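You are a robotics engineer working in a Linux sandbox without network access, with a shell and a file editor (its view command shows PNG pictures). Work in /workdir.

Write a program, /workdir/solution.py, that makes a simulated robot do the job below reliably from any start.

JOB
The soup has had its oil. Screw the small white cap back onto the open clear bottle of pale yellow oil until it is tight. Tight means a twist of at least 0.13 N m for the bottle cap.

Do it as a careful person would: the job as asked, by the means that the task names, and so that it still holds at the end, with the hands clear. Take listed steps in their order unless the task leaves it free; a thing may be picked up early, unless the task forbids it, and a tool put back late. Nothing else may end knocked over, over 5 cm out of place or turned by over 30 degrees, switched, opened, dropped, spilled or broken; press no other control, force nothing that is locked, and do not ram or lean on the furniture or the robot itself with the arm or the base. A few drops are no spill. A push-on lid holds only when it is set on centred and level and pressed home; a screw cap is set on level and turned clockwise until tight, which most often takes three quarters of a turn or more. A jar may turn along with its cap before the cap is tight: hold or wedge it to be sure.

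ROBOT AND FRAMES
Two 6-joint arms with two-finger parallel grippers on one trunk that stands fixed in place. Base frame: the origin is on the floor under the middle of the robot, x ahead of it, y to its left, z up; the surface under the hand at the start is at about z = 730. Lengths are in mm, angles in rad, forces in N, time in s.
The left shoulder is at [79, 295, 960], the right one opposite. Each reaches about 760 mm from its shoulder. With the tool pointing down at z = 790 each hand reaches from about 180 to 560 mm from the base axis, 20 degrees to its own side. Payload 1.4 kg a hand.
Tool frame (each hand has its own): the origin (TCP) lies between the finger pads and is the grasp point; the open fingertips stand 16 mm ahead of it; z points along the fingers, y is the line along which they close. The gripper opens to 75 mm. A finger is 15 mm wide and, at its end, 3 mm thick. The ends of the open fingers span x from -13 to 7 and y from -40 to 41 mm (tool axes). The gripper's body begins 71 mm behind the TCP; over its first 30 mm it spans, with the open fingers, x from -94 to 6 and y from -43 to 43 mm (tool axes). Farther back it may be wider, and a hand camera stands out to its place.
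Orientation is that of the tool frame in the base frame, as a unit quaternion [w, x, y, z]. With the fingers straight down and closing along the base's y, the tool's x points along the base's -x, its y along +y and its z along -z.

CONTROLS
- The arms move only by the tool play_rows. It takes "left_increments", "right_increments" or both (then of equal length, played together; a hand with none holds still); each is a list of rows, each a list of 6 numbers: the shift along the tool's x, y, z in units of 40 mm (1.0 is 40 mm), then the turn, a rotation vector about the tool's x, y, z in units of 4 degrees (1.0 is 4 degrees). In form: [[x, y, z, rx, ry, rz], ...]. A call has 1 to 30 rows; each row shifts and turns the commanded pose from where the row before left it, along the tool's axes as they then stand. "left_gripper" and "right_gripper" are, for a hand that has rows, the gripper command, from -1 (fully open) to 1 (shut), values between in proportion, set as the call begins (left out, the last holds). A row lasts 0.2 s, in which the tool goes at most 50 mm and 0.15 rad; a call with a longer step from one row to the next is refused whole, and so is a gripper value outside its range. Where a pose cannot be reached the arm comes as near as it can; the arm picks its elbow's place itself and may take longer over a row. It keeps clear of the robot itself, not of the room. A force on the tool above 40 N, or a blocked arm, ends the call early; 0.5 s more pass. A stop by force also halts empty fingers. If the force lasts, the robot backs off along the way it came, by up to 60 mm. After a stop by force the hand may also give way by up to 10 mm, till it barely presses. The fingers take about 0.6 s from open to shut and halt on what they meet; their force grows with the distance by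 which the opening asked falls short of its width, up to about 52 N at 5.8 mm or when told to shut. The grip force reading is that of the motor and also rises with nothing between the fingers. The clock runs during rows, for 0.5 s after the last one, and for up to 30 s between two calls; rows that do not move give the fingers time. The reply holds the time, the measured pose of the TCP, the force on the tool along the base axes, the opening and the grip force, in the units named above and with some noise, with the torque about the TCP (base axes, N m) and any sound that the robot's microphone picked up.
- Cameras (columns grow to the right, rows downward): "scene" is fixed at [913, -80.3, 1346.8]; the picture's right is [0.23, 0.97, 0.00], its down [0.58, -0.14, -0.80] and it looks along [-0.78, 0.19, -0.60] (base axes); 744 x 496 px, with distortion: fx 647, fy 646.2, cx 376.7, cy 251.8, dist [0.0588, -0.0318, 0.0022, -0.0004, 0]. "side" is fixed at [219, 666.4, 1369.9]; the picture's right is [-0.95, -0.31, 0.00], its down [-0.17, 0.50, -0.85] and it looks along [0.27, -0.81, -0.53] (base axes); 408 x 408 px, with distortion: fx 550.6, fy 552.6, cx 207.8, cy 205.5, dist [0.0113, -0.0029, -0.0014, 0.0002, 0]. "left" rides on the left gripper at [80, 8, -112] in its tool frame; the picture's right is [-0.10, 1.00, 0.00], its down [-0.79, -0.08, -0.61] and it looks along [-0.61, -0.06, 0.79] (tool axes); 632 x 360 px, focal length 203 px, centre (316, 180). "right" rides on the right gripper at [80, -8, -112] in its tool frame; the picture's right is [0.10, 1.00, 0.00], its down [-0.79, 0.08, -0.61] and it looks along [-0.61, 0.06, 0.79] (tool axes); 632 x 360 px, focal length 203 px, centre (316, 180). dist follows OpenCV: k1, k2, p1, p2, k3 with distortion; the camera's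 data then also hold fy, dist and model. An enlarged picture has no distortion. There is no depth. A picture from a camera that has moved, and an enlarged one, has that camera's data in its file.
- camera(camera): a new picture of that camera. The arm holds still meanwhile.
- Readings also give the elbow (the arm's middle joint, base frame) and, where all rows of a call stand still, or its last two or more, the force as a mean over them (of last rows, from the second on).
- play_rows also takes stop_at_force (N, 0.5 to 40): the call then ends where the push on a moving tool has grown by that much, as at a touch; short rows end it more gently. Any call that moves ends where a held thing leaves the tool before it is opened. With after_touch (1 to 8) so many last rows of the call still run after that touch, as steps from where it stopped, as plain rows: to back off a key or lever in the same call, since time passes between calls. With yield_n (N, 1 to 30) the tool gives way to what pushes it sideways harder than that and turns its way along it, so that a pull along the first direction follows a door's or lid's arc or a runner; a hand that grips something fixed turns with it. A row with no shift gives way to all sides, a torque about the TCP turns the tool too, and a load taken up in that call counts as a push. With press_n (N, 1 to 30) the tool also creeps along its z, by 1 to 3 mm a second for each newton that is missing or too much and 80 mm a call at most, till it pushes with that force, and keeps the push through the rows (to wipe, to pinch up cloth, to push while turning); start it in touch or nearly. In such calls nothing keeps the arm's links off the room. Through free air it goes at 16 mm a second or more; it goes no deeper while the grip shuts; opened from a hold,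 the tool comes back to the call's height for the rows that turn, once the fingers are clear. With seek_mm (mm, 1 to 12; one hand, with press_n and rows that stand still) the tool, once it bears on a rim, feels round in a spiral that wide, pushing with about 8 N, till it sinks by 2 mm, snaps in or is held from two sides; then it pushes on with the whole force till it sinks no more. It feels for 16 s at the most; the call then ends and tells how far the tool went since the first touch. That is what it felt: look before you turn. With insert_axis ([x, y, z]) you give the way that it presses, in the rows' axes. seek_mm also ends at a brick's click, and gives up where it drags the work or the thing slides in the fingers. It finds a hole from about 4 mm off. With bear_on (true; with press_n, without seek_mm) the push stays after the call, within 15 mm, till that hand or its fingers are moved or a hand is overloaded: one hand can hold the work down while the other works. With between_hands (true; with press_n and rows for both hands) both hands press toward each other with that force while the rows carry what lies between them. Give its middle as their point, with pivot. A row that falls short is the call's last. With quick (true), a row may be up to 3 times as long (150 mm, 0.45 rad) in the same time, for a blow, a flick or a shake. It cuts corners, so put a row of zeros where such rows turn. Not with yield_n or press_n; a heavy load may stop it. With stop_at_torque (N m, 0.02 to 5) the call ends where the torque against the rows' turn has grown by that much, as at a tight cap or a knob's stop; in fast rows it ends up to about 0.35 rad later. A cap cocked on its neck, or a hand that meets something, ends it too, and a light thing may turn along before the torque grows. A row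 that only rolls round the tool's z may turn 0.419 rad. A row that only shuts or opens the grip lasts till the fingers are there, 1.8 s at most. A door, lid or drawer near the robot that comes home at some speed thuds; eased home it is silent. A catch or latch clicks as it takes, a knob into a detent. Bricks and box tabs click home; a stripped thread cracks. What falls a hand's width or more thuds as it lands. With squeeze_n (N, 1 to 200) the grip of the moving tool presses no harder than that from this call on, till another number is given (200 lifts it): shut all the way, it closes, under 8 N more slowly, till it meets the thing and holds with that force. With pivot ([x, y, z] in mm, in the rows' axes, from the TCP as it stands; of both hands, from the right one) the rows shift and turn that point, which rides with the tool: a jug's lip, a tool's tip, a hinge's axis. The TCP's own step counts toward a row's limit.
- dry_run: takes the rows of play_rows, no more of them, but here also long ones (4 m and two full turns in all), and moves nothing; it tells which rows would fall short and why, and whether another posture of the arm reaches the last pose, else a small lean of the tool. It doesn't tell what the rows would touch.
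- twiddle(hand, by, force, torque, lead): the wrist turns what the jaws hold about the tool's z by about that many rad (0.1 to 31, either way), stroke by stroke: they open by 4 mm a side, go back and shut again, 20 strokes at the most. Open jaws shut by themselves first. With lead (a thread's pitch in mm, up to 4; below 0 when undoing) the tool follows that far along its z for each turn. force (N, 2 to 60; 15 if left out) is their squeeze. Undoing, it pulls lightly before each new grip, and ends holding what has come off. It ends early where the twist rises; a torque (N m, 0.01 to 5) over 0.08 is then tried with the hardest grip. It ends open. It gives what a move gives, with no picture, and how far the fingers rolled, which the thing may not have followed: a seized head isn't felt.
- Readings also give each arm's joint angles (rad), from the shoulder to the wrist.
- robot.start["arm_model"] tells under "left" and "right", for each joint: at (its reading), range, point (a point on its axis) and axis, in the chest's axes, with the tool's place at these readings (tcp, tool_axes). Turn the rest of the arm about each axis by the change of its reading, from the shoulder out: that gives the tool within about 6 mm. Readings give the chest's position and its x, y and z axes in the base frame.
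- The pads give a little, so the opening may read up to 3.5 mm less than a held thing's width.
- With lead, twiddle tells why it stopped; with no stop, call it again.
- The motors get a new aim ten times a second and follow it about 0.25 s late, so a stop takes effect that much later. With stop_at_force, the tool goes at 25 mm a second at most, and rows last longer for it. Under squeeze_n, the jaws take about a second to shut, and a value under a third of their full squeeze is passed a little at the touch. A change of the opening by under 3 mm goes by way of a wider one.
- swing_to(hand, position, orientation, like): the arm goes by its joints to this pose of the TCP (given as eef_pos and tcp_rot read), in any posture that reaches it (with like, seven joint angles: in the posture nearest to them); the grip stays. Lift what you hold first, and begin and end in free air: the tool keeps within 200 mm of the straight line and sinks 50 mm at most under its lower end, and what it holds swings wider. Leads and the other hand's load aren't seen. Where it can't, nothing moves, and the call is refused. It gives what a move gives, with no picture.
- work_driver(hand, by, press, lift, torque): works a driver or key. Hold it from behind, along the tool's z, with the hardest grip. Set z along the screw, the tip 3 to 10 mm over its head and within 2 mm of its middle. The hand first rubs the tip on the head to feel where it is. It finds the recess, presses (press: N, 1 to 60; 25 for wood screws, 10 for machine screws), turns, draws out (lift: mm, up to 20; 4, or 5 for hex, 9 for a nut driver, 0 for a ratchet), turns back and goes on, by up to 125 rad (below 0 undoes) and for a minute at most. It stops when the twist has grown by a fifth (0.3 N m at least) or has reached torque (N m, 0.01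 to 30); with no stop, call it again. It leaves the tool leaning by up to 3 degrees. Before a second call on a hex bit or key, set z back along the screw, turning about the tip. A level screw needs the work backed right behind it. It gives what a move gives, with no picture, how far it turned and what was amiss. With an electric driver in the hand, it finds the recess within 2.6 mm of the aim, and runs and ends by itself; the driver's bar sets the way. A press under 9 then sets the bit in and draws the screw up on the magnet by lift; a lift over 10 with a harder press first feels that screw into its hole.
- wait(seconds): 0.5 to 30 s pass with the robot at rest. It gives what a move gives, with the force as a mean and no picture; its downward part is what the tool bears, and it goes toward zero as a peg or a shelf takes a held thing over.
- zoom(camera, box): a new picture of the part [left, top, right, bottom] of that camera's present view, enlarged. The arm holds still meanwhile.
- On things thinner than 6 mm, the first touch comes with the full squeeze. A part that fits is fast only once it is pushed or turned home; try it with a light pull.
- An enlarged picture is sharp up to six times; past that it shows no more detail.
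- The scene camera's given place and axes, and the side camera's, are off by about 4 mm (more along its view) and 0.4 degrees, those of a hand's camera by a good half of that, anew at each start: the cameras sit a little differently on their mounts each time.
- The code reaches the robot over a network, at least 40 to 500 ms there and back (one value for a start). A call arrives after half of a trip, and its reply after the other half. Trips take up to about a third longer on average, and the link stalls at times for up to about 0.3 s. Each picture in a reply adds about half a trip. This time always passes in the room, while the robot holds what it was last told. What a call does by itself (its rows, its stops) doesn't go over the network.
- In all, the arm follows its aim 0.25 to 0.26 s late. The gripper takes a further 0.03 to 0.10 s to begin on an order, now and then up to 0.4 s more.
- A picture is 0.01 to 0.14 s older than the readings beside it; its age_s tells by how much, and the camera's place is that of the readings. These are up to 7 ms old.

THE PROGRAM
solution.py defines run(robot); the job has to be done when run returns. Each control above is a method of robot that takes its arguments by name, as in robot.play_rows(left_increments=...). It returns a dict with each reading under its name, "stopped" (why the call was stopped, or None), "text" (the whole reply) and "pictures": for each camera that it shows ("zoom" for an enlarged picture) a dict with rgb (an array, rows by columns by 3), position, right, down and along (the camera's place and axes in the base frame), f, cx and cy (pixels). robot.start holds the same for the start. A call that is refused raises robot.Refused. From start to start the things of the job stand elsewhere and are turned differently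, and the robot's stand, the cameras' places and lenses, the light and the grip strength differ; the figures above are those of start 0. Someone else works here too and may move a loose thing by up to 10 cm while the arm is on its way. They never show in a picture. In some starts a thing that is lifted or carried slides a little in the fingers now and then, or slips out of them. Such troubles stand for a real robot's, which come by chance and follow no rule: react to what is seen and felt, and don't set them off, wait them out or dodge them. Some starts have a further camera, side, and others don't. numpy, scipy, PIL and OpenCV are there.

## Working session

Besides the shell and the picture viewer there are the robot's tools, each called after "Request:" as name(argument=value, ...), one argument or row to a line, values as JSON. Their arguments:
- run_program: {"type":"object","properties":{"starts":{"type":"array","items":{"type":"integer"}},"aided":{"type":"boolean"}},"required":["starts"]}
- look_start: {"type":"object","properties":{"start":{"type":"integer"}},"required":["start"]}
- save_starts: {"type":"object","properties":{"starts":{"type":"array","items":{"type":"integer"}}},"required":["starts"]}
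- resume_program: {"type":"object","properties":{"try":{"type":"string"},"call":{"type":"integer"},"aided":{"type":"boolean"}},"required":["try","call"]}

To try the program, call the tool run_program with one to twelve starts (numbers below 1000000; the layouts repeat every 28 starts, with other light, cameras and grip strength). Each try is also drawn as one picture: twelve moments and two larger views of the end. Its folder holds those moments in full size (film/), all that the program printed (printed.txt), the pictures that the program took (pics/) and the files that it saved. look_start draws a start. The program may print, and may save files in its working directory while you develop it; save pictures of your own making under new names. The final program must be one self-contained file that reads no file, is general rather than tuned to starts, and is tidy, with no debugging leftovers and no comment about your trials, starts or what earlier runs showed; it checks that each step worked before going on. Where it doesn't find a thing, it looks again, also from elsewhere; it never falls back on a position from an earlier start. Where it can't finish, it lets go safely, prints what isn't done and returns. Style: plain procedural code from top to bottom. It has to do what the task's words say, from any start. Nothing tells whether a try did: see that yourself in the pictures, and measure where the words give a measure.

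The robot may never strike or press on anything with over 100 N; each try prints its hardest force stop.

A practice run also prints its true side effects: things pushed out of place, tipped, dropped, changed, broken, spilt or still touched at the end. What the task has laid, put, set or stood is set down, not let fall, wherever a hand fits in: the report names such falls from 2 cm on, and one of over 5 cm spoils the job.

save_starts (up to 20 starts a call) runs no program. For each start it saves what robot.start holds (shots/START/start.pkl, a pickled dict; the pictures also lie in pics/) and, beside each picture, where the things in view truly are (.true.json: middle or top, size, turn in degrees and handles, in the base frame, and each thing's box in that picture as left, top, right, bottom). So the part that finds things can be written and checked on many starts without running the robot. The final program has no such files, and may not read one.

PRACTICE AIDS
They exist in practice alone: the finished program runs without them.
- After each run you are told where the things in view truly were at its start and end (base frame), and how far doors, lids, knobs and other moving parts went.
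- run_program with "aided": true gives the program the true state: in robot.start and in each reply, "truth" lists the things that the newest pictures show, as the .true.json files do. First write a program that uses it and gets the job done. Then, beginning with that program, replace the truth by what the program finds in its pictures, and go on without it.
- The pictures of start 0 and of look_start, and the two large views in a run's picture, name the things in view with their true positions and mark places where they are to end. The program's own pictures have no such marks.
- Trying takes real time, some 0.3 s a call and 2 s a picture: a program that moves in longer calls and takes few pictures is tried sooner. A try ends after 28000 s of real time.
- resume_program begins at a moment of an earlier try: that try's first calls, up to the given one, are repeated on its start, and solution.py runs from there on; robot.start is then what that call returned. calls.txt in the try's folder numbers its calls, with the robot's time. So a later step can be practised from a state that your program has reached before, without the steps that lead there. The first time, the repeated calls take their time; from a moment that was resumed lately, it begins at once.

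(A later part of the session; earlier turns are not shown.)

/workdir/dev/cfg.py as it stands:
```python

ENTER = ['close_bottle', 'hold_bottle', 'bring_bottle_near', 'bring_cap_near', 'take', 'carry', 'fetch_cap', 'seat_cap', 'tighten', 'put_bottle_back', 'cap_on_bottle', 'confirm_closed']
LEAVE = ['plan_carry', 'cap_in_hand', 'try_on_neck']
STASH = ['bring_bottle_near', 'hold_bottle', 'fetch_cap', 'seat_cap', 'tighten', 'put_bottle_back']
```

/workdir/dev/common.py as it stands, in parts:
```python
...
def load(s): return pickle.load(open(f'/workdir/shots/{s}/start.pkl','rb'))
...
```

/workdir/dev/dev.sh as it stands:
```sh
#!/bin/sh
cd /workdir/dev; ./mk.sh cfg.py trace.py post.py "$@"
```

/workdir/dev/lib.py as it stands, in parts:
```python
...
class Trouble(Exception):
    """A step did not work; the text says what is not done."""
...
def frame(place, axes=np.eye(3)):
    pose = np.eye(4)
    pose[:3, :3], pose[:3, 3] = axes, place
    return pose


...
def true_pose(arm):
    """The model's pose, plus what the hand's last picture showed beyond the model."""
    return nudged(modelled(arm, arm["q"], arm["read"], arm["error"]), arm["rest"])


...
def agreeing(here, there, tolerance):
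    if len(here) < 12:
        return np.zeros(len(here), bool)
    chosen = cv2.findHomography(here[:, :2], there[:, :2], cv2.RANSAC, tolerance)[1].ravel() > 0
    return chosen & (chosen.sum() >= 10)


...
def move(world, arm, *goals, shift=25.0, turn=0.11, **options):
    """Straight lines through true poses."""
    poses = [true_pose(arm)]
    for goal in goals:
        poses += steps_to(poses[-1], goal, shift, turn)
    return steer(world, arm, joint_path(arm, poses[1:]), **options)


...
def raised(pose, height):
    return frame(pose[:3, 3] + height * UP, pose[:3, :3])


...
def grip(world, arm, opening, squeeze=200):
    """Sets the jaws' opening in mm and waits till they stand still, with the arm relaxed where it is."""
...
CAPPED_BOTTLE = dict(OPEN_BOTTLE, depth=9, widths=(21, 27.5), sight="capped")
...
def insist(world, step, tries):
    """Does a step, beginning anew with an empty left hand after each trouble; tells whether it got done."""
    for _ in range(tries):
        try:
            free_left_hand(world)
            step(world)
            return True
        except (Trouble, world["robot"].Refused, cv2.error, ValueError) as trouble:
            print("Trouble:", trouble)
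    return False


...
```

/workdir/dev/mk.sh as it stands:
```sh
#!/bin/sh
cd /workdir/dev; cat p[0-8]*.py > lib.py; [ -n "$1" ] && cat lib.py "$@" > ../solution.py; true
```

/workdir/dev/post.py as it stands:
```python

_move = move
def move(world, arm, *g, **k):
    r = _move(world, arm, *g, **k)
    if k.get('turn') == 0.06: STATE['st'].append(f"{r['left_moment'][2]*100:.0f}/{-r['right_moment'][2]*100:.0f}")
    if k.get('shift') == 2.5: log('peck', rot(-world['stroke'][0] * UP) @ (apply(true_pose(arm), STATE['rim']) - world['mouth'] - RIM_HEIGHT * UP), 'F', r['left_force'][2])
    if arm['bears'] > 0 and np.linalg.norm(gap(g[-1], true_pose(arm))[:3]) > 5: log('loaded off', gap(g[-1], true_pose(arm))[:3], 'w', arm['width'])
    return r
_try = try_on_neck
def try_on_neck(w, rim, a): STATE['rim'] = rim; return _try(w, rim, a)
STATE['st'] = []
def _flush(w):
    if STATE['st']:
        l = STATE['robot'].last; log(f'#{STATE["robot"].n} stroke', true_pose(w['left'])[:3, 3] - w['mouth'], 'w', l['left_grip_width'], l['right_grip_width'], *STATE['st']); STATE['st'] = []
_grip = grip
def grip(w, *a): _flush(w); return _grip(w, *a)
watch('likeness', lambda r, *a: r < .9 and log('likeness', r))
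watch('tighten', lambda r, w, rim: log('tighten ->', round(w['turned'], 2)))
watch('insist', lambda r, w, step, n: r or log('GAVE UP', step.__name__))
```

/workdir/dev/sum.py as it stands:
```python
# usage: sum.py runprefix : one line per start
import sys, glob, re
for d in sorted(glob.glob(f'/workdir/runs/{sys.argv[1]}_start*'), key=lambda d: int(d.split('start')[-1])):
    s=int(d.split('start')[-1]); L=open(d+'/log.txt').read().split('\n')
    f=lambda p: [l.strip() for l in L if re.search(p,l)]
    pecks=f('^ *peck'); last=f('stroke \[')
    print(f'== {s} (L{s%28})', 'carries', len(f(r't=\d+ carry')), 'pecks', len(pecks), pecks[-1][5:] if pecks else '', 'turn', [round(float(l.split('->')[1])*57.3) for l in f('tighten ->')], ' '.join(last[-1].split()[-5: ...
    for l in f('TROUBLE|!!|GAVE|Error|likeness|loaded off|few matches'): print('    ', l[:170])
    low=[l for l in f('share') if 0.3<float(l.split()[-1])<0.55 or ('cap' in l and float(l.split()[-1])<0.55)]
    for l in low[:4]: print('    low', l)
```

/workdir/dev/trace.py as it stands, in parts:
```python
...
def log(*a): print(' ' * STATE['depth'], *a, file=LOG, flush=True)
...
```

Request:
run_program(
  starts=[624430,463295,157213,277505,546110,52120,187030,759156,165502,289263,98640,509599],
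)

```text
start 624430: the program ran to its end; ended at 331 s after 184 calls; force stops 0; side effects: none; picture: runs/057_start624430/film.png
truly, at the start (base frame, mm): almond oil bottle middle [501.0, 11.0, 805.0], turned 143.0 degrees; marrow piece middle [461.0, -141.0, 825.0], turned 90.0 degrees; green pepper piece middle [489.0, -102.0, 824.0], turned 90.0 degrees; tomato piece middle [484.0, -145.0, 821.0], turned 90.0 degrees; bottle cap middle [452.0, -256.0, 867.0], turned 87.0 degrees; cabbage piece middle [505.0, -74.0, 825.0], turned 90.0 degrees; marrow piece middle [500.0, -123.0, 823.0], turned 90.0 degrees; cabbage piece middle [518.0, -100.0, 825.0], turned 90.0 degrees; marrow piece middle [498.0, -181.0, 824.0], turned 90.0 degrees; green pepper piece middle [520.0, -114.0, 825.0], turned 90.0 degrees; onion piece middle [521.0, -55.0, 823.0], turned 90.0 degrees; onion piece middle [528.0, -80.0, 823.0], turned 90.0 degrees; marrow piece middle [536.0, -110.0, 825.0], turned 90.0 degrees; tomato piece middle [528.0, -143.0, 820.0], turned 90.0 degrees; onion piece middle [526.0, -178.0, 823.0], turned 90.0 degrees; marrow piece middle [516.0, -201.0, 825.0], turned 90.0 degrees
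truly, at the end (base frame, mm): almond oil bottle middle [503.0, 10.0, 805.0], turned 137.0 degrees; bottle cap middle [452.0, -256.0, 867.0], turned 87.0 degrees; salt shaker middle [410.0, 420.0, 774.0], turned 100.0 degrees; olive oil bottle middle [453.0, -256.0, 804.0], turned 87.0 degrees; marrow piece middle [516.0, -201.0, 825.0], turned 90.0 degrees; marrow piece middle [498.0, -181.0, 824.0], turned 90.0 degrees; pepper shaker middle [400.0, 500.0, 774.0], turned 70.0 degrees; marrow piece middle [461.0, -141.0, 825.0], turned 90.0 degrees; tomato piece middle [484.0, -145.0, 821.0], turned 90.0 degrees; onion piece middle [526.0, -178.0, 823.0], turned 90.0 degrees; marrow piece middle [550.0, -196.0, 822.0], turned 90.0 degrees; cabbage piece middle [555.0, -178.0, 826.0], turned 90.0 degrees; steel ladle middle [504.0, -449.0, 742.0], turned -126.0 degrees; marrow piece middle [500.0, -123.0, 823.0], turned 90.0 degrees; cabbage piece middle [556.0, -171.0, 826.0], turned 90.0 degrees; tomato piece middle [528.0, -143.0, 820.0], turned 90.0 degrees
The cap is on and tight: 0.56 N m after 286 degrees.

start 463295: the program ran to its end; ended at 344 s after 192 calls; force stops 0; side effects: none; picture: runs/057_start463295/film.png
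truly, at the start (base frame, mm): almond oil bottle middle [530.0, -76.0, 805.0], turned 15.0 degrees; marrow piece middle [411.0, -241.0, 825.0], turned 90.0 degrees; green pepper piece middle [439.0, -202.0, 824.0], turned 90.0 degrees; cabbage piece middle [456.0, -174.0, 825.0], turned 90.0 degrees; marrow piece middle [450.0, -223.0, 823.0], turned 90.0 degrees; tomato piece middle [434.0, -244.0, 821.0], turned 90.0 degrees; onion piece middle [471.0, -155.0, 823.0], turned 90.0 degrees; cabbage piece middle [468.0, -200.0, 825.0], turned 90.0 degrees; onion piece middle [478.0, -180.0, 823.0], turned 90.0 degrees; green pepper piece middle [470.0, -214.0, 825.0], turned 90.0 degrees; marrow piece middle [486.0, -210.0, 825.0], turned 90.0 degrees; marrow piece middle [448.0, -281.0, 824.0], turned 90.0 degrees; marrow piece middle [508.0, -142.0, 825.0], turned 90.0 degrees; tomato piece middle [478.0, -242.0, 820.0], turned 90.0 degrees; tomato piece middle [501.0, -190.0, 822.0], turned 90.0 degrees; pumpkin piece middle [506.0, -162.0, 822.0], turned 90.0 degrees
truly, at the end (base frame, mm): almond oil bottle middle [534.0, -82.0, 805.0], turned 15.0 degrees; bottle cap middle [403.0, -355.0, 867.0], turned 87.0 degrees; marrow piece middle [411.0, -241.0, 825.0], turned 90.0 degrees; marrow piece middle [448.0, -281.0, 824.0], turned 90.0 degrees; olive oil bottle middle [403.0, -355.0, 804.0], turned 87.0 degrees; marrow piece middle [466.0, -301.0, 825.0], turned 90.0 degrees; salt shaker middle [360.0, 320.0, 774.0], turned 100.0 degrees; tomato piece middle [434.0, -244.0, 821.0], turned 90.0 degrees; onion piece middle [476.0, -278.0, 823.0], turned 90.0 degrees; marrow piece middle [450.0, -223.0, 823.0], turned 90.0 degrees; green pepper piece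 middle [439.0, -202.0, 824.0], turned 90.0 degrees; marrow piece middle [500.0, -296.0, 822.0], turned 90.0 degrees; tomato piece middle [478.0, -242.0, 820.0], turned 90.0 degrees; cabbage piece middle [505.0, -278.0, 826.0], turned 90.0 degrees; cabbage piece middle [506.0, -271.0, 826.0], turned 90.0 degrees; green pepper piece middle [470.0, -214.0, 825.0], turned 90.0 degrees
The cap is on and tight: 0.46 N m after 277 degrees.

start 157213: the program ran to its end; ended at 355 s after 197 calls; force stops 0; side effects: none; picture: runs/057_start157213/film.png
truly, at the start (base frame, mm): almond oil bottle middle [494.0, -78.0, 805.0], turned 9.0 degrees; marrow piece middle [411.0, -241.0, 825.0], turned 90.0 degrees; green pepper piece middle [439.0, -202.0, 824.0], turned 90.0 degrees; cabbage piece middle [456.0, -174.0, 825.0], turned 90.0 degrees; tomato piece middle [434.0, -244.0, 821.0], turned 90.0 degrees; marrow piece middle [450.0, -223.0, 823.0], turned 90.0 degrees; cabbage piece middle [468.0, -200.0, 825.0], turned 90.0 degrees; onion piece middle [471.0, -155.0, 823.0], turned 90.0 degrees; green pepper piece middle [470.0, -214.0, 825.0], turned 90.0 degrees; onion piece middle [478.0, -180.0, 823.0], turned 90.0 degrees; bottle cap middle [403.0, -355.0, 867.0], turned 87.0 degrees; marrow piece middle [448.0, -281.0, 824.0], turned 90.0 degrees; marrow piece middle [486.0, -210.0, 825.0], turned 90.0 degrees; tomato piece middle [478.0, -242.0, 820.0], turned 90.0 degrees; tomato piece middle [501.0, -190.0, 822.0], turned 90.0 degrees; marrow piece middle [508.0, -142.0, 825.0], turned 90.0 degrees
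truly, at the end (base frame, mm): almond oil bottle middle [497.0, -81.0, 805.0], turned 8.0 degrees; bottle cap middle [403.0, -355.0, 867.0], turned 87.0 degrees; marrow piece middle [411.0, -241.0, 825.0], turned 90.0 degrees; salt shaker middle [360.0, 320.0, 774.0], turned 100.0 degrees; marrow piece middle [448.0, -281.0, 824.0], turned 90.0 degrees; olive oil bottle middle [403.0, -355.0, 804.0], turned 87.0 degrees; marrow piece middle [466.0, -301.0, 825.0], turned 90.0 degrees; tomato piece middle [434.0, -244.0, 821.0], turned 90.0 degrees; onion piece middle [476.0, -278.0, 823.0], turned 90.0 degrees; pepper shaker middle [350.0, 400.0, 774.0], turned 70.0 degrees; marrow piece middle [450.0, -223.0, 823.0], turned 90.0 degrees; green pepper piece middle [439.0, -202.0, 824.0], turned 90.0 degrees; marrow piece middle [500.0, -296.0, 822.0], turned 90.0 degrees; tomato piece middle [478.0, -242.0, 820.0], turned 90.0 degrees; cabbage piece middle [505.0, -278.0, 826.0], turned 90.0 degrees; green pepper piece middle [470.0, -214.0, 825.0], turned 90.0 degrees
The cap is on and tight: 0.45 N m after 278 degrees.

start 277505: the program ran to its end; ended at 393 s after 208 calls; force stops 0; side effects: none; picture: runs/057_start277505/film.png
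truly, at the start (base frame, mm): almond oil bottle middle [469.0, -35.0, 805.0], turned 141.0 degrees; marrow piece middle [461.0, -191.0, 825.0], turned 90.0 degrees; green pepper piece middle [489.0, -152.0, 824.0], turned 90.0 degrees; tomato piece middle [484.0, -194.0, 821.0], turned 90.0 degrees; bottle cap middle [453.0, -305.0, 867.0], turned 87.0 degrees; cabbage piece middle [505.0, -124.0, 825.0], turned 90.0 degrees; marrow piece middle [500.0, -173.0, 823.0], turned 90.0 degrees; cabbage piece middle [518.0, -150.0, 825.0], turned 90.0 degrees; green pepper piece middle [520.0, -164.0, 825.0], turned 90.0 degrees; marrow piece middle [498.0, -231.0, 824.0], turned 90.0 degrees; onion piece middle [521.0, -105.0, 823.0], turned 90.0 degrees; onion piece middle [528.0, -130.0, 823.0], turned 90.0 degrees; marrow piece middle [536.0, -160.0, 825.0], turned 90.0 degrees; tomato piece middle [528.0, -192.0, 820.0], turned 90.0 degrees; onion piece middle [526.0, -228.0, 823.0], turned 90.0 degrees; marrow piece middle [516.0, -251.0, 825.0], turned 90.0 degrees
truly, at the end (base frame, mm): almond oil bottle middle [468.0, -34.0, 805.0], turned 140.0 degrees; bottle cap middle [453.0, -305.0, 867.0], turned 87.0 degrees; salt shaker middle [410.0, 370.0, 774.0], turned 100.0 degrees; olive oil bottle middle [453.0, -305.0, 804.0], turned 87.0 degrees; green pepper piece middle [477.0, -222.0, 825.0], turned 90.0 degrees; marrow piece middle [461.0, -191.0, 825.0], turned 90.0 degrees; pepper shaker middle [400.0, 450.0, 774.0], turned 70.0 degrees; marrow piece middle [498.0, -231.0, 824.0], turned 90.0 degrees; marrow piece middle [516.0, -251.0, 825.0], turned 90.0 degrees; tomato piece middle [484.0, -194.0, 821.0], turned 90.0 degrees; onion piece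 middle [526.0, -228.0, 823.0], turned 90.0 degrees; marrow piece middle [500.0, -173.0, 823.0], turned 90.0 degrees; marrow piece middle [550.0, -246.0, 822.0], turned 90.0 degrees; green pepper piece middle [489.0, -152.0, 824.0], turned 90.0 degrees; cabbage piece middle [555.0, -228.0, 826.0], turned 90.0 degrees; tomato piece middle [528.0, -192.0, 820.0], turned 90.0 degrees
The cap is on and tight: 0.35 N m after 276 degrees.

start 546110: the program ran to its end; ended at 355 s after 192 calls; force stops 0; side effects: none; picture: runs/057_start546110/film.png
truly, at the start (base frame, mm): almond oil bottle middle [568.0, -34.0, 805.0], turned 28.0 degrees; marrow piece middle [461.0, -191.0, 825.0], turned 90.0 degrees; bottle cap middle [453.0, -305.0, 867.0], turned 87.0 degrees; green pepper piece middle [489.0, -152.0, 824.0], turned 90.0 degrees; tomato piece middle [484.0, -194.0, 821.0], turned 90.0 degrees; marrow piece middle [500.0, -173.0, 823.0], turned 90.0 degrees; cabbage piece middle [505.0, -124.0, 825.0], turned 90.0 degrees; cabbage piece middle [518.0, -150.0, 825.0], turned 90.0 degrees; marrow piece middle [498.0, -231.0, 824.0], turned 90.0 degrees; green pepper piece middle [520.0, -164.0, 825.0], turned 90.0 degrees; onion piece middle [521.0, -105.0, 823.0], turned 90.0 degrees; onion piece middle [528.0, -130.0, 823.0], turned 90.0 degrees; marrow piece middle [536.0, -160.0, 825.0], turned 90.0 degrees; tomato piece middle [528.0, -192.0, 820.0], turned 90.0 degrees; marrow piece middle [516.0, -251.0, 825.0], turned 90.0 degrees; onion piece middle [526.0, -228.0, 823.0], turned 90.0 degrees
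truly, at the end (base frame, mm): almond oil bottle middle [573.0, -38.0, 805.0], turned 31.0 degrees; bottle cap middle [453.0, -305.0, 867.0], turned 87.0 degrees; salt shaker middle [410.0, 370.0, 774.0], turned 100.0 degrees; olive oil bottle middle [453.0, -305.0, 804.0], turned 87.0 degrees; marrow piece middle [461.0, -191.0, 825.0], turned 90.0 degrees; marrow piece middle [498.0, -231.0, 824.0], turned 90.0 degrees; marrow piece middle [516.0, -251.0, 825.0], turned 90.0 degrees; tomato piece middle [484.0, -194.0, 821.0], turned 90.0 degrees; onion piece middle [526.0, -228.0, 823.0], turned 90.0 degrees; marrow piece middle [500.0, -173.0, 823.0], turned 90.0 degrees; marrow piece middle [550.0, -246.0, 822.0], turned 90.0 degrees; green pepper piece middle [489.0, -152.0, 824.0], turned 90.0 degrees; cabbage piece middle [555.0, -228.0, 826.0], turned 90.0 degrees; tomato piece middle [528.0, -192.0, 820.0], turned 90.0 degrees; green pepper piece middle [520.0, -164.0, 825.0], turned 90.0 degrees; cabbage piece middle [518.0, -150.0, 825.0], turned 90.0 degrees
The cap is on and tight: 0.32 N m after 278 degrees.

start 52120: the program ran to its end; ended at 287 s after 139 calls; force stops 0; side effects: none; picture: runs/057_start52120/film.png
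truly, at the start (base frame, mm): almond oil bottle middle [367.0, 72.0, 802.0], turned -169.0 degrees; marrow piece middle [461.0, -141.0, 825.0], turned 90.0 degrees; green pepper piece middle [489.0, -102.0, 824.0], turned 90.0 degrees; cabbage piece middle [505.0, -74.0, 825.0], turned 90.0 degrees; tomato piece middle [484.0, -145.0, 821.0], turned 90.0 degrees; marrow piece middle [500.0, -123.0, 823.0], turned 90.0 degrees; cabbage piece middle [518.0, -100.0, 825.0], turned 90.0 degrees; onion piece middle [521.0, -55.0, 823.0], turned 90.0 degrees; bottle cap middle [452.0, -256.0, 867.0], turned 87.0 degrees; green pepper piece middle [520.0, -114.0, 825.0], turned 90.0 degrees; onion piece middle [528.0, -80.0, 823.0], turned 90.0 degrees; marrow piece middle [498.0, -181.0, 824.0], turned 90.0 degrees; marrow piece middle [536.0, -110.0, 825.0], turned 90.0 degrees; tomato piece middle [528.0, -143.0, 820.0], turned 90.0 degrees; salt shaker middle [410.0, 420.0, 774.0], turned 100.0 degrees; tomato piece middle [551.0, -90.0, 822.0], turned 90.0 degrees
truly, at the end (base frame, mm): almond oil bottle middle [366.0, 71.0, 802.0], turned -169.0 degrees; bottle cap middle [452.0, -256.0, 867.0], turned 87.0 degrees; salt shaker middle [410.0, 420.0, 774.0], turned 100.0 degrees; olive oil bottle middle [452.0, -256.0, 804.0], turned 87.0 degrees; bottle cap middle [366.0, 71.0, 870.0], turned -62.0 degrees; marrow piece middle [516.0, -201.0, 825.0], turned 90.0 degrees; marrow piece middle [498.0, -181.0, 824.0], turned 90.0 degrees; pepper shaker middle [400.0, 500.0, 774.0], turned 70.0 degrees; marrow piece middle [461.0, -141.0, 825.0], turned 90.0 degrees; tomato piece middle [484.0, -145.0, 821.0], turned 90.0 degrees; onion piece middle [526.0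, -178.0, 823.0], turned 90.0 degrees; marrow piece middle [550.0, -196.0, 822.0], turned 90.0 degrees; cabbage piece middle [555.0, -178.0, 826.0], turned 90.0 degrees; marrow piece middle [500.0, -123.0, 823.0], turned 90.0 degrees; steel ladle middle [504.0, -449.0, 742.0], turned -126.0 degrees; tomato piece middle [528.0, -143.0, 820.0], turned 90.0 degrees
The cap is on and tight: 0.37 N m after 277 degrees.

start 187030: the program ran to its end; ended at 266 s after 152 calls; force stops 0; side effects: none; picture: runs/057_start187030/film.png
truly, at the start (base frame, mm): almond oil bottle middle [389.0, -31.0, 802.0], turned 10.0 degrees; marrow piece middle [461.0, -141.0, 825.0], turned 90.0 degrees; bottle cap middle [452.0, -256.0, 867.0], turned 87.0 degrees; tomato piece middle [484.0, -145.0, 821.0], turned 90.0 degrees; green pepper piece middle [489.0, -102.0, 824.0], turned 90.0 degrees; marrow piece middle [500.0, -123.0, 823.0], turned 90.0 degrees; marrow piece middle [498.0, -181.0, 824.0], turned 90.0 degrees; cabbage piece middle [505.0, -74.0, 825.0], turned 90.0 degrees; cabbage piece middle [518.0, -100.0, 825.0], turned 90.0 degrees; onion piece middle [528.0, -80.0, 823.0], turned 90.0 degrees; onion piece middle [521.0, -55.0, 823.0], turned 90.0 degrees; tomato piece middle [528.0, -143.0, 820.0], turned 90.0 degrees; marrow piece middle [516.0, -201.0, 825.0], turned 90.0 degrees; olive oil bottle middle [452.0, -256.0, 804.0], turned 87.0 degrees; onion piece middle [526.0, -178.0, 823.0], turned 90.0 degrees; marrow piece middle [536.0, -110.0, 825.0], turned 90.0 degrees
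truly, at the end (base frame, mm): almond oil bottle middle [388.0, -31.0, 802.0], turned 10.0 degrees; bottle cap middle [452.0, -256.0, 867.0], turned 87.0 degrees; salt shaker middle [410.0, 420.0, 774.0], turned 100.0 degrees; olive oil bottle middle [452.0, -256.0, 804.0], turned 87.0 degrees; marrow piece middle [498.0, -181.0, 824.0], turned 90.0 degrees; marrow piece middle [516.0, -201.0, 825.0], turned 90.0 degrees; marrow piece middle [461.0, -141.0, 825.0], turned 90.0 degrees; pepper shaker middle [400.0, 500.0, 774.0], turned 70.0 degrees; tomato piece middle [484.0, -145.0, 821.0], turned 90.0 degrees; onion piece middle [526.0, -178.0, 823.0], turned 90.0 degrees; marrow piece middle [550.0, -196.0, 822.0], turned 90.0 degrees; cabbage piece middle [555.0, -178.0, 826.0], turned 90.0 degrees; marrow piece middle [500.0, -123.0, 823.0], turned 90.0 degrees; steel ladle middle [504.0, -449.0, 742.0], turned -126.0 degrees; tomato piece middle [528.0, -143.0, 820.0], turned 90.0 degrees; green pepper piece middle [489.0, -102.0, 824.0], turned 90.0 degrees
The cap is on and tight: 0.42 N m after 279 degrees.

start 759156: the program ran to its end; ended at 245 s after 125 calls; force stops 0; side effects: none; picture: runs/057_start759156/film.png
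truly, at the start (base frame, mm): almond oil bottle middle [371.0, 105.0, 802.0], turned -148.0 degrees; onion piece middle [443.0, 224.0, 823.0], turned 135.0 degrees; marrow piece middle [460.0, 259.0, 825.0], turned 135.0 degrees; cabbage piece middle [445.0, 199.0, 825.0], turned 135.0 degrees; bottle cap middle [354.0, 410.0, 738.0], turned 135.0 degrees; pumpkin piece middle [472.0, 243.0, 822.0], turned 135.0 degrees; onion piece middle [466.0, 211.0, 823.0], turned 135.0 degrees; green pepper piece middle [454.0, 168.0, 824.0], turned 135.0 degrees; cabbage piece middle [472.0, 189.0, 825.0], turned 135.0 degrees; tomato piece middle [489.0, 220.0, 822.0], turned 135.0 degrees; marrow piece middle [509.0, 267.0, 824.0], turned 135.0 degrees; marrow piece middle [492.0, 195.0, 825.0], turned 135.0 degrees; marrow piece middle [476.0, 161.0, 823.0], turned 135.0 degrees; marrow piece middle [518.0, 249.0, 823.0], turned 135.0 degrees; marrow piece middle [461.0, 120.0, 825.0], turned 135.0 degrees; tomato piece middle [480.0, 134.0, 821.0], turned 135.0 degrees
truly, at the end (base frame, mm): almond oil bottle middle [370.0, 105.0, 802.0], turned -148.0 degrees; marrow piece middle [460.0, 259.0, 825.0], turned 135.0 degrees; onion piece middle [443.0, 224.0, 823.0], turned 135.0 degrees; pumpkin piece middle [472.0, 243.0, 822.0], turned 135.0 degrees; cabbage piece middle [445.0, 199.0, 825.0], turned 135.0 degrees; onion piece middle [466.0, 211.0, 823.0], turned 135.0 degrees; marrow piece middle [509.0, 267.0, 824.0], turned 135.0 degrees; tomato piece middle [489.0, 220.0, 822.0], turned 135.0 degrees; cabbage piece middle [472.0, 189.0, 825.0], turned 135.0 degrees; marrow piece middle [518.0, 249.0, 823.0], turned 135.0 degrees; green pepper piece middle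 [454.0, 168.0, 824.0], turned 135.0 degrees; bottle cap middle [370.0, 105.0, 870.0], turned -71.0 degrees; marrow piece middle [492.0, 195.0, 825.0], turned 135.0 degrees; marrow piece middle [476.0, 161.0, 823.0], turned 135.0 degrees; marrow piece middle [547.0, 254.0, 824.0], turned 135.0 degrees; tomato piece middle [536.0, 222.0, 821.0], turned 135.0 degrees
The cap is on and tight: 0.42 N m after 278 degrees.

start 165502: the program ran to its end; ended at 345 s after 185 calls; force stops 0; side effects: none; picture: runs/057_start165502/film.png
truly, at the start (base frame, mm): almond oil bottle middle [318.0, -73.0, 802.0], turned -105.0 degrees; marrow piece middle [411.0, -191.0, 825.0], turned 90.0 degrees; bottle cap middle [403.0, -305.0, 867.0], turned 87.0 degrees; green pepper piece middle [439.0, -152.0, 824.0], turned 90.0 degrees; tomato piece middle [434.0, -194.0, 821.0], turned 90.0 degrees; marrow piece middle [450.0, -173.0, 823.0], turned 90.0 degrees; cabbage piece middle [455.0, -124.0, 825.0], turned 90.0 degrees; marrow piece middle [448.0, -231.0, 824.0], turned 90.0 degrees; cabbage piece middle [468.0, -150.0, 825.0], turned 90.0 degrees; green pepper piece middle [470.0, -164.0, 825.0], turned 90.0 degrees; onion piece middle [478.0, -130.0, 823.0], turned 90.0 degrees; onion piece middle [471.0, -105.0, 823.0], turned 90.0 degrees; tomato piece middle [478.0, -192.0, 820.0], turned 90.0 degrees; marrow piece middle [486.0, -160.0, 825.0], turned 90.0 degrees; marrow piece middle [466.0, -251.0, 825.0], turned 90.0 degrees; onion piece middle [476.0, -228.0, 823.0], turned 90.0 degrees
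truly, at the end (base frame, mm): almond oil bottle middle [319.0, -69.0, 802.0], turned -110.0 degrees; bottle cap middle [403.0, -305.0, 867.0], turned 87.0 degrees; olive oil bottle middle [403.0, -305.0, 804.0], turned 87.0 degrees; salt shaker middle [360.0, 370.0, 774.0], turned 100.0 degrees; marrow piece middle [448.0, -231.0, 824.0], turned 90.0 degrees; marrow piece middle [466.0, -251.0, 825.0], turned 90.0 degrees; marrow piece middle [411.0, -191.0, 825.0], turned 90.0 degrees; tomato piece middle [434.0, -194.0, 821.0], turned 90.0 degrees; onion piece middle [476.0, -228.0, 823.0], turned 90.0 degrees; marrow piece middle [500.0, -246.0, 822.0], turned 90.0 degrees; pepper shaker middle [350.0, 450.0, 774.0], turned 70.0 degrees; cabbage piece middle [505.0, -228.0, 826.0], turned 90.0 degrees; marrow piece middle [450.0, -173.0, 823.0], turned 90.0 degrees; cabbage piece middle [506.0, -221.0, 826.0], turned 90.0 degrees; tomato piece middle [478.0, -192.0, 820.0], turned 90.0 degrees; green pepper piece middle [439.0, -152.0, 824.0], turned 90.0 degrees
The cap is on and tight: 0.33 N m after 279 degrees.

start 289263: the program ran to its end; ended at 405 s after 189 calls; force stops 0; side effects: none; picture: runs/057_start289263/film.png
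truly, at the start (base frame, mm): almond oil bottle middle [478.0, 30.0, 802.0], turned 7.0 degrees; marrow piece middle [411.0, -191.0, 825.0], turned 90.0 degrees; green pepper piece middle [439.0, -152.0, 824.0], turned 90.0 degrees; tomato piece middle [434.0, -194.0, 821.0], turned 90.0 degrees; cabbage piece middle [455.0, -124.0, 825.0], turned 90.0 degrees; marrow piece middle [450.0, -173.0, 823.0], turned 90.0 degrees; cabbage piece middle [468.0, -150.0, 825.0], turned 90.0 degrees; bottle cap middle [403.0, -305.0, 867.0], turned 87.0 degrees; green pepper piece middle [470.0, -164.0, 825.0], turned 90.0 degrees; onion piece middle [471.0, -105.0, 823.0], turned 90.0 degrees; onion piece middle [478.0, -130.0, 823.0], turned 90.0 degrees; marrow piece middle [448.0, -231.0, 824.0], turned 90.0 degrees; marrow piece middle [486.0, -160.0, 825.0], turned 90.0 degrees; tomato piece middle [478.0, -192.0, 820.0], turned 90.0 degrees; onion piece middle [476.0, -228.0, 823.0], turned 90.0 degrees; tomato piece middle [501.0, -140.0, 822.0], turned 90.0 degrees
truly, at the end (base frame, mm): almond oil bottle middle [475.0, 34.0, 802.0], turned 7.0 degrees; bottle cap middle [403.0, -305.0, 867.0], turned 87.0 degrees; olive oil bottle middle [403.0, -305.0, 804.0], turned 87.0 degrees; salt shaker middle [360.0, 370.0, 774.0], turned 100.0 degrees; marrow piece middle [448.0, -231.0, 824.0], turned 90.0 degrees; marrow piece middle [466.0, -251.0, 825.0], turned 90.0 degrees; marrow piece middle [411.0, -191.0, 825.0], turned 90.0 degrees; tomato piece middle [434.0, -194.0, 821.0], turned 90.0 degrees; onion piece middle [476.0, -228.0, 823.0], turned 90.0 degrees; marrow piece middle [500.0, -246.0, 822.0], turned 90.0 degrees; pepper shaker middle [350.0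, 450.0, 774.0], turned 70.0 degrees; cabbage piece middle [505.0, -228.0, 826.0], turned 90.0 degrees; marrow piece middle [450.0, -173.0, 823.0], turned 90.0 degrees; cabbage piece middle [506.0, -221.0, 826.0], turned 90.0 degrees; tomato piece middle [478.0, -192.0, 820.0], turned 90.0 degrees; green pepper piece middle [439.0, -152.0, 824.0], turned 90.0 degrees
The cap is on and tight: 0.43 N m after 278 degrees.

start 98640: the program ran to its end; ended at 295 s after 139 calls; force stops 0; side effects: none; picture: runs/057_start98640/film.png
truly, at the start (base frame, mm): almond oil bottle middle [366.0, 61.0, 802.0], turned 53.0 degrees; green pepper piece middle [489.0, -102.0, 824.0], turned 90.0 degrees; tomato piece middle [484.0, -145.0, 821.0], turned 90.0 degrees; bottle cap middle [452.0, -256.0, 867.0], turned 87.0 degrees; onion piece middle [504.0, -86.0, 825.0], turned 90.0 degrees; cabbage piece middle [505.0, -74.0, 825.0], turned 90.0 degrees; marrow piece middle [500.0, -123.0, 823.0], turned 90.0 degrees; cabbage piece middle [518.0, -100.0, 825.0], turned 90.0 degrees; onion piece middle [521.0, -55.0, 823.0], turned 90.0 degrees; marrow piece middle [498.0, -181.0, 824.0], turned 90.0 degrees; onion piece middle [528.0, -80.0, 823.0], turned 90.0 degrees; tomato piece middle [528.0, -143.0, 820.0], turned 90.0 degrees; onion piece middle [526.0, -178.0, 823.0], turned 90.0 degrees; olive oil bottle middle [452.0, -256.0, 804.0], turned 87.0 degrees; tomato piece middle [551.0, -90.0, 822.0], turned 90.0 degrees; pumpkin piece middle [556.0, -62.0, 822.0], turned 90.0 degrees
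truly, at the end (base frame, mm): almond oil bottle middle [365.0, 61.0, 802.0], turned 53.0 degrees; bottle cap middle [452.0, -256.0, 867.0], turned 87.0 degrees; salt shaker middle [410.0, 420.0, 774.0], turned 100.0 degrees; olive oil bottle middle [452.0, -256.0, 804.0], turned 87.0 degrees; bottle cap middle [365.0, 61.0, 870.0], turned -54.0 degrees; marrow piece middle [498.0, -181.0, 824.0], turned 90.0 degrees; pepper shaker middle [400.0, 500.0, 774.0], turned 70.0 degrees; tomato piece middle [484.0, -145.0, 821.0], turned 90.0 degrees; onion piece middle [526.0, -178.0, 823.0], turned 90.0 degrees; marrow piece middle [550.0, -196.0, 822.0], turned 90.0 degrees; marrow piece middle [500.0, -123.0, 823.0], turned 90.0 degrees; steel ladle middle [504.0, -449.0, 742.0], turned -126.0 degrees; tomato piece middle [528.0, -143.0, 820.0], turned 90.0 degrees; green pepper piece middle [489.0, -102.0, 824.0], turned 90.0 degrees; marrow piece middle [588.0, -189.0, 823.0], turned 90.0 degrees; soup bowl middle [565.0, 475.0, 758.0], turned 160.0 degrees
The cap is on and tight: 0.36 N m after 276 degrees.

start 509599: the program ran to its end; ended at 310 s after 146 calls; force stops 0; side effects: none; picture: runs/057_start509599/film.png
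truly, at the start (base frame, mm): almond oil bottle middle [404.0, 75.0, 802.0], turned -128.0 degrees; marrow piece middle [461.0, -191.0, 825.0], turned 90.0 degrees; green pepper piece middle [489.0, -152.0, 824.0], turned 90.0 degrees; cabbage piece middle [505.0, -124.0, 825.0], turned 90.0 degrees; onion piece middle [504.0, -136.0, 825.0], turned 90.0 degrees; onion piece middle [521.0, -105.0, 823.0], turned 90.0 degrees; tomato piece middle [484.0, -194.0, 821.0], turned 90.0 degrees; marrow piece middle [500.0, -173.0, 823.0], turned 90.0 degrees; cabbage piece middle [518.0, -150.0, 825.0], turned 90.0 degrees; green pepper piece middle [477.0, -222.0, 825.0], turned 90.0 degrees; onion piece middle [528.0, -130.0, 823.0], turned 90.0 degrees; green pepper piece middle [520.0, -164.0, 825.0], turned 90.0 degrees; marrow piece middle [536.0, -160.0, 825.0], turned 90.0 degrees; marrow piece middle [558.0, -92.0, 825.0], turned 90.0 degrees; marrow piece middle [498.0, -231.0, 824.0], turned 90.0 degrees; bottle cap middle [453.0, -305.0, 867.0], turned 87.0 degrees
truly, at the end (base frame, mm): almond oil bottle middle [403.0, 75.0, 802.0], turned -128.0 degrees; bottle cap middle [453.0, -305.0, 867.0], turned 87.0 degrees; salt shaker middle [410.0, 370.0, 774.0], turned 100.0 degrees; olive oil bottle middle [453.0, -305.0, 804.0], turned 87.0 degrees; green pepper piece middle [477.0, -222.0, 825.0], turned 90.0 degrees; pepper shaker middle [400.0, 450.0, 774.0], turned 70.0 degrees; marrow piece middle [461.0, -191.0, 825.0], turned 90.0 degrees; bottle cap middle [403.0, 75.0, 870.0], turned -87.0 degrees; marrow piece middle [498.0, -231.0, 824.0], turned 90.0 degrees; marrow piece middle [516.0, -251.0, 825.0], turned 90.0 degrees; tomato piece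 middle [484.0, -194.0, 821.0], turned 90.0 degrees; onion piece middle [526.0, -228.0, 823.0], turned 90.0 degrees; marrow piece middle [500.0, -173.0, 823.0], turned 90.0 degrees; marrow piece middle [550.0, -246.0, 822.0], turned 90.0 degrees; green pepper piece middle [489.0, -152.0, 824.0], turned 90.0 degrees; tomato piece middle [528.0, -192.0, 820.0], turned 90.0 degrees
The cap is on and tight: 0.35 N m after 276 degrees.
```

```bash
cd /workdir/dev; cp lib.py lib_057.bak; python3 sum.py 057 2>/dev/null | grep -v " low "; grep -h "screwed" ../runs/057_*/log.txt | awk '{print $NF}' | sort -n | tr '\n' ' '
```

```text
== 52120 (L12) carries 1 pecks 2 [ -0.7  -0.3 -12.9] F 6.5 turn [277] 26/13 27/12 29/15 29/21 45/26 end 139 287.1 real 798
== 98640 (L24) carries 1 pecks 2 [  1.2   0.3 -12.1] F 5.5 turn [276] 25/14 28/10 31/13 29/12 44/36 end 139 295.1 real 796
== 157213 (L21) carries 3 pecks 2 [ -1.2   0.2 -12.1] F 7.0 turn [278] 31/16 32/17 32/20 31/12 53/33 end 197 355.1 real 1058
== 165502 (L22) carries 2 pecks 2 [ -0.2   0.4 -11.4] F 6.8 turn [279] 30/14 27/18 27/14 24/14 43/31 end 185 344.8 real 989
     loaded off [-0.7 -1.9 13.5] w 19.9
== 187030 (L18) carries 1 pecks 2 [  0.2   0.2 -13.1] F 6.5 turn [279] 21/13 27/19 26/18 27/18 51/36 end 152 265.6 real 748
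== 277505 (L25) carries 3 pecks 7 [  0.7  -1.  -12.4] F 5.9 turn [276] 25/14 28/21 28/13 27/16 44/33 end 208 393.2 real 1194
     loaded off [-0.1  1.1 -5. ] w 20.8
== 289263 (L23) carries 3 pecks 3 [  0.2   0.2 -12.8] F 5.5 turn [278] 29/21 24/17 29/16 27/15 51/36 end 189 404.9 real 978
     loaded off [-1.8  2.3 -5.7] w 20.9
== 463295 (L7) carries 3 pecks 2 [  1.   -0.6 -11.2] F 7.4 turn [277] 22/18 27/19 32/18 30/19 55/37 end 192 343.9 real 1028
     loaded off [-0.5  0.4 -5.4] w 20.6
     loaded off [-3.8  1.2 -4.4] w 20.6
== 509599 (L27) carries 1 pecks 2 [  0.4   0.6 -12.3] F 6.1 turn [276] 27/14 28/15 27/16 28/15 41/30 end 146 310.1 real 864
== 546110 (L26) carries 3 pecks 2 [ -0.4   1.  -13.1] F 3.0 turn [278] 21/5 24/8 25/16 27/17 38/21 end 192 355.1 real 1093
     loaded off [-2.4  2.1 -7.2] w 21.0
     loaded off [ 2.1 -2.8  3.8] w 24.6
== 624430 (L2) carries 3 pecks 2 [  0.8  -0.1 -11.8] F 6.8 turn [286] 26/23 25/15 21/9 36/26 64/43 end 184 330.5 real 1009
     loaded off [-3.8  1.2 -3.3] w 21.5
== 759156 (L20) carries 0 pecks 3 [  0.8  -0.3 -11.3] F 5.5 turn [278] 22/10 26/15 24/14 26/16 50/34 end 125 244.6 real 765
     few matches side 0
     few matches right 0
     few matches left 30
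0.54 0.69 0.72 0.72 0.72 0.74 0.75 0.78 0.78 0.79 0.79 0.79 0.81 0.81 0.81 0.82 0.82 0.83 0.85 0.85 0.86 0.86 0.86 0.88 0.88 0.88 0.89 0.89 0.9 0.94 0.96 
```

```bash
cd /workdir/dev; cat > t41.py <<'EOF'
import glob,re,pickle,numpy as np,collections
np.set_printoptions(precision=0, suppress=True, linewidth=220)
D=collections.defaultdict(list); n=0
for d in sorted(glob.glob('/workdir/runs/0[3-9]*_start*')):
    if d.split('/')[-1][:3] in('048',): continue
    try: V=pickle.load(open(d+'/views.pkl','rb'))
    except Exception: continue
    P=[v['found'] for t,v in V if re.fullmatch(r'\d+cap',t) and v.get('share',0)>.5 and v['found'][2]<760]
    if P: D[int(d.split('start')[-1])%28].append((d.split('/')[-1],P[0],P[1] if len(P)>1 else P[0])); n+=1
print(n)
for l in sorted(D):
    m=np.median([p for _,p,_ in D[l]],0)
    print(l,len(D[l]),m[:2],'max dev first',round(max(np.linalg.norm((p-m)[:2]) for _,p,_ in D[l]),1),'second',round(max(np.linalg.norm((q-p)[:2]) for _,p,q in D[l]),1))
EOF
python3 t41.py
```

```text
89
0 3 [534.  91.] max dev first 1.1 second 1.7
1 3 [595.  90.] max dev first 1.8 second 2.1
2 4 [588. 139.] max dev first 2.2 second 1.4
3 3 [582.  90.] max dev first 1.9 second 0.8
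4 2 [590.  90.] max dev first 0.8 second 4.6
5 2 [541.  93.] max dev first 1.2 second 1.8
6 2 [584.  90.] max dev first 0.5 second 0.7
7 4 [535.  41.] max dev first 2.8 second 3.3
8 3 [541.  42.] max dev first 3.6 second 1.9
9 3 [590.  90.] max dev first 2.1 second 1.8
10 3 [586.  90.] max dev first 2.5 second 1.5
11 2 [542.  92.] max dev first 1.9 second 1.0
12 2 [588. 138.] max dev first 1.1 second 1.1
13 3 [593.  92.] max dev first 1.7 second 3.0
14 6 [595. 138.] max dev first 1.7 second 1.8
15 3 [641. 140.] max dev first 1.1 second 1.9
16 4 [588. 139.] max dev first 1.9 second 1.6
17 3 [543. 139.] max dev first 1.7 second 0.7
18 3 [589. 139.] max dev first 2.0 second 2.4
19 3 [539. 141.] max dev first 1.5 second 0.9
20 5 [359. 406.] max dev first 3.7 second 2.8
21 4 [541.  41.] max dev first 3.2 second 3.7
22 3 [539.  93.] max dev first 2.1 second 1.9
23 3 [540.  90.] max dev first 1.6 second 0.3
24 2 [588. 138.] max dev first 1.0 second 1.0
25 4 [590.  92.] max dev first 1.8 second 1.9
26 4 [587.  91.] max dev first 1.4 second 3.0
27 3 [586.  91.] max dev first 1.5 second 1.0
```

```bash
cd /workdir/dev; python3 - <<'EOF'
import numpy as np, cv2
from lib import *
a=np.c_[np.arange(20.),np.zeros(20),np.zeros(20)]
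print(agreeing(a,a,1.5), agreeing(np.ones((20,3)),np.ones((20,3)),1.5))
EOF
python3 - <<'EOF'
def sub(f,a,b):
    s=open(f).read(); assert s.count(a)==1,(f,a,s.count(a)); open(f,'w').write(s.replace(a,b))
sub('/workdir/dev/p8_job.py','''        except (Trouble, world["robot"].Refused, cv2.error, ValueError) as trouble:
''','''        except Exception as trouble:  # Whatever it was, the hands must still let go safely.
''')
EOF
./mk.sh; python3 - <<'EOF'
import ast,re,builtins
src=open('/workdir/dev/lib.py').read(); t=ast.parse(src)
top=[n.name for n in t.body if isinstance(n,(ast.FunctionDef,ast.ClassDef))]+[x.id for n in t.body if isinstance(n,ast.Assign) for tt in n.targets for x in ast.walk(tt) if isinstance(x,ast.Name)]
loads={n.id for n in ast.walk(t) if isinstance(n,ast.Name) and isinstance(n.ctx,ast.Load)}
print('unused top-level',[n for n in top if n not in loads])
stores={n.id for n in ast.walk(t) if isinstance(n,ast.Name) and isinstance(n.ctx,ast.Store)}|{a.arg for n in ast.walk(t) if isinstance(n,ast.arguments) for a in n.args+n.kwonlyargs+[x for x in (n.vararg,n.kwarg) if x]}|{n.name for n in ast.walk(t) if isinstance(n,(ast.FunctionDef,ast.ClassDef))}
print('undefined',[n for n in loads if n not in stores and not hasattr(builtins,n)])
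for f in [n for n in t.body if isinstance(n,ast.FunctionDef)]:
    l={n.id for n in ast.walk(f) if isinstance(n,ast.Name) and isinstance(n.ctx,ast.Load)}
    s={n.id for n in ast.walk(f) if isinstance(n,ast.Name) and isinstance(n.ctx,ast.Store)}|{a.arg for a in f.args.args}
    if s-l-{'_'}: print(f.name,s-l-{'_'})
print(len(src.split('\n')),max(map(len,src.split('\n'))), re.findall(r'open\(|pickle|truth|import \w+',src))
EOF
grep -n "#" lib.py | grep -v "# -----" | cut -c1-150; sed -n '/^def close_bottle/,$p' lib.py
```

```text
[False False False False False False False False False False False False
 False False False False False False False False] [False False False False False False False False False False False False
 False False False False False False False False]
unused top-level ['run']
undefined ['ndimage', 'np', 'cv2', 'trouble', 'Rotation']
1433 120 ['import cv2', 'import numpy', 'import ndimage', 'import Rotation']
120:# Expected size of an arm's reading errors: six joint offsets, the hand camera's shift on its
121:# mount, the tool's turn on the wrist, and the shift of the whole arm.
204:    # Each part runs from one cross-section (x from, x to, y from, y to, z) to another.
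222:# The tablecloth's print is matched between pictures.  One adjustment then gives the true pose
223:# of every picture and the errors of both arms.
428:# How far a joint's command must lead it before its friction lets it move.
430:STIFFNESS = np.array([80, 80, 80, 10, 10, 10]) * 1e3  # N mm per rad
720:    # A cap that lies upside down shows its dark inside, and does not count.
802:    # A reflection on the soup is pale in one picture only.
871:# How the left hand takes each thing: the point taken, as a height under the thing's measured top
872:# and as a place in the tool frame; the jaws' opening; their squeeze; the widths that show it is held.
979:# For each thing to be seen: its name, how it is searched for and measured, its height over the
980:# table, the least share of its circle that must show, and the first lookout.
995:    # A circle just where it is expected may show a little less.
1067:    # The closed bottle has just been measured from above, which is surer than this slanted view.
1097:        # A hand that stays far above the goal rests on a thing that has slid down in the fingers.
1250:        # A touch lower than expected means that the camera judged its distance short.
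1352:TIGHT = 0.28  # N m: about twice the least twist that counts as tight
1398:        # Whether set down or slipped, the bottle is most likely under the hand.
1414:        except Exception as trouble:  # Whatever it was, the hands must still let go safely.
def close_bottle(world):
    rim = cap_on_bottle(world) if "stroke" in world else None
    if rim is None:
        free_both_hands(world)
        look_round(world)
        plan = bring_bottle_near(world)
        bring_cap_near(world, plan)
        hold_bottle(world, plan)
        fetch_cap(world)
        rim = seat_cap(world)
    else:
        regrip(world, rim, world["stroke"][0])
    tighten(world, rim)
    if world["turned"] < LEAST_TURN and "unscrewed" not in world:
        world["unscrewed"] = True
        unscrew(world, rim)
        raise Trouble("the cap binds too soon, so it may be cocked")
    if cap_on_bottle(world) is None:
        raise Trouble("the cap is not on the bottle")
    world["closed"] = True


def find_bottle(world, sight):
    """The bottle's top, with the hands off it: where it was left, or wherever else it stands."""
    free_both_hands(world)
    mouth = world["mouth"]
    top = locate(world, sight, mouth, 20, look_down(world, mouth, azimuth(world["left"], mouth)))
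    return find(world, sight, fixed_views(world)) if top is None else top


def put_bottle_back(world):
    thing = CAPPED_BOTTLE if "closed" in world else OPEN_BOTTLE
    world["mouth"] = top = find_bottle(world, thing["sight"])
    home = np.r_[world["home"][:2], top[2]]
    if np.linalg.norm(home - top) < 25:
        return
    axes, lift, _ = plan_carry(world, clearances(world), thing, top, home)
    if axes is None:
        raise Trouble("there is no way to carry the bottle back")
    try:
        shift_thing(world, thing, top, home, axes, lift)
    finally:
        # Whether set down or slipped, the bottle is most likely under the hand.
        world["mouth"] = np.r_[true_pose(world["left"])[:2, 3], top[2]]


def confirm_closed(world):
    if np.linalg.norm((find_bottle(world, "capped") - world["mouth"])[:2]) > 35:
        raise Trouble("the closed bottle does not stand where it was left")


def insist(world, step, tries):
    """Does a step, beginning anew with an empty left hand after each trouble; tells whether it got done."""
    for _ in range(tries):
        try:
            free_left_hand(world)
            step(world)
            return True
        except Exception as trouble:  # Whatever it was, the hands must still let go safely.
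            print("Trouble:", trouble)
    return False


def run(robot):
    world = make_world(robot)
    world["first views"] = [without_robot(world, view) for view in world["views"]]
    closed = insist(world, close_bottle, 8)
    if "home" in world and not insist(world, put_bottle_back, 3):
        print("Not done: the bottle is not back in its place.")
    if not closed:
        print("Not done: the cap is not tight on the bottle.")
    elif insist(world, confirm_closed, 1):
        print(f"The cap is on and tight: {world['twist']:.2f} N m after {world['turned'] / DEG:.0f} degrees.")
    else:
        print("Not done: the cap was turned tight, but the bottle is not seen standing in its place.")
    if not insist(world, free_both_hands, 3):
        print("Not done: the hands are not clear.")
```

```bash
cd /workdir/dev; cat > e24.py <<'EOF'

_carry = carry
DONE = []
def carry(world, goal, lift):
    load = world["load"]
    if load["thing"] is CAPPED_BOTTLE and not DONE:
        DONE.append(1); arm = world["left"]; start = true_pose(arm)
        far = np.linalg.norm((goal - start)[:3, 3]) > 150
        place = frame(start[:3, 3] + (0.85 if far else 0.0) * (goal - start)[:3, 3] * [1, 1, 0], start[:3, :3])
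        load["lift"] = lift
        move(world, arm, raised(start, lift), shift=8); move(world, arm, raised(place, lift), shift=14)
        move(world, arm, raised(place, 10), shift=5, free=False)
        grip(world, arm, 56); log('let go at', true_pose(arm)[:3, 3])
        raise Trouble("induced slip")
    return _carry(world, goal, lift)
EOF
./dev.sh e24.py
```

```text
(no output)
```

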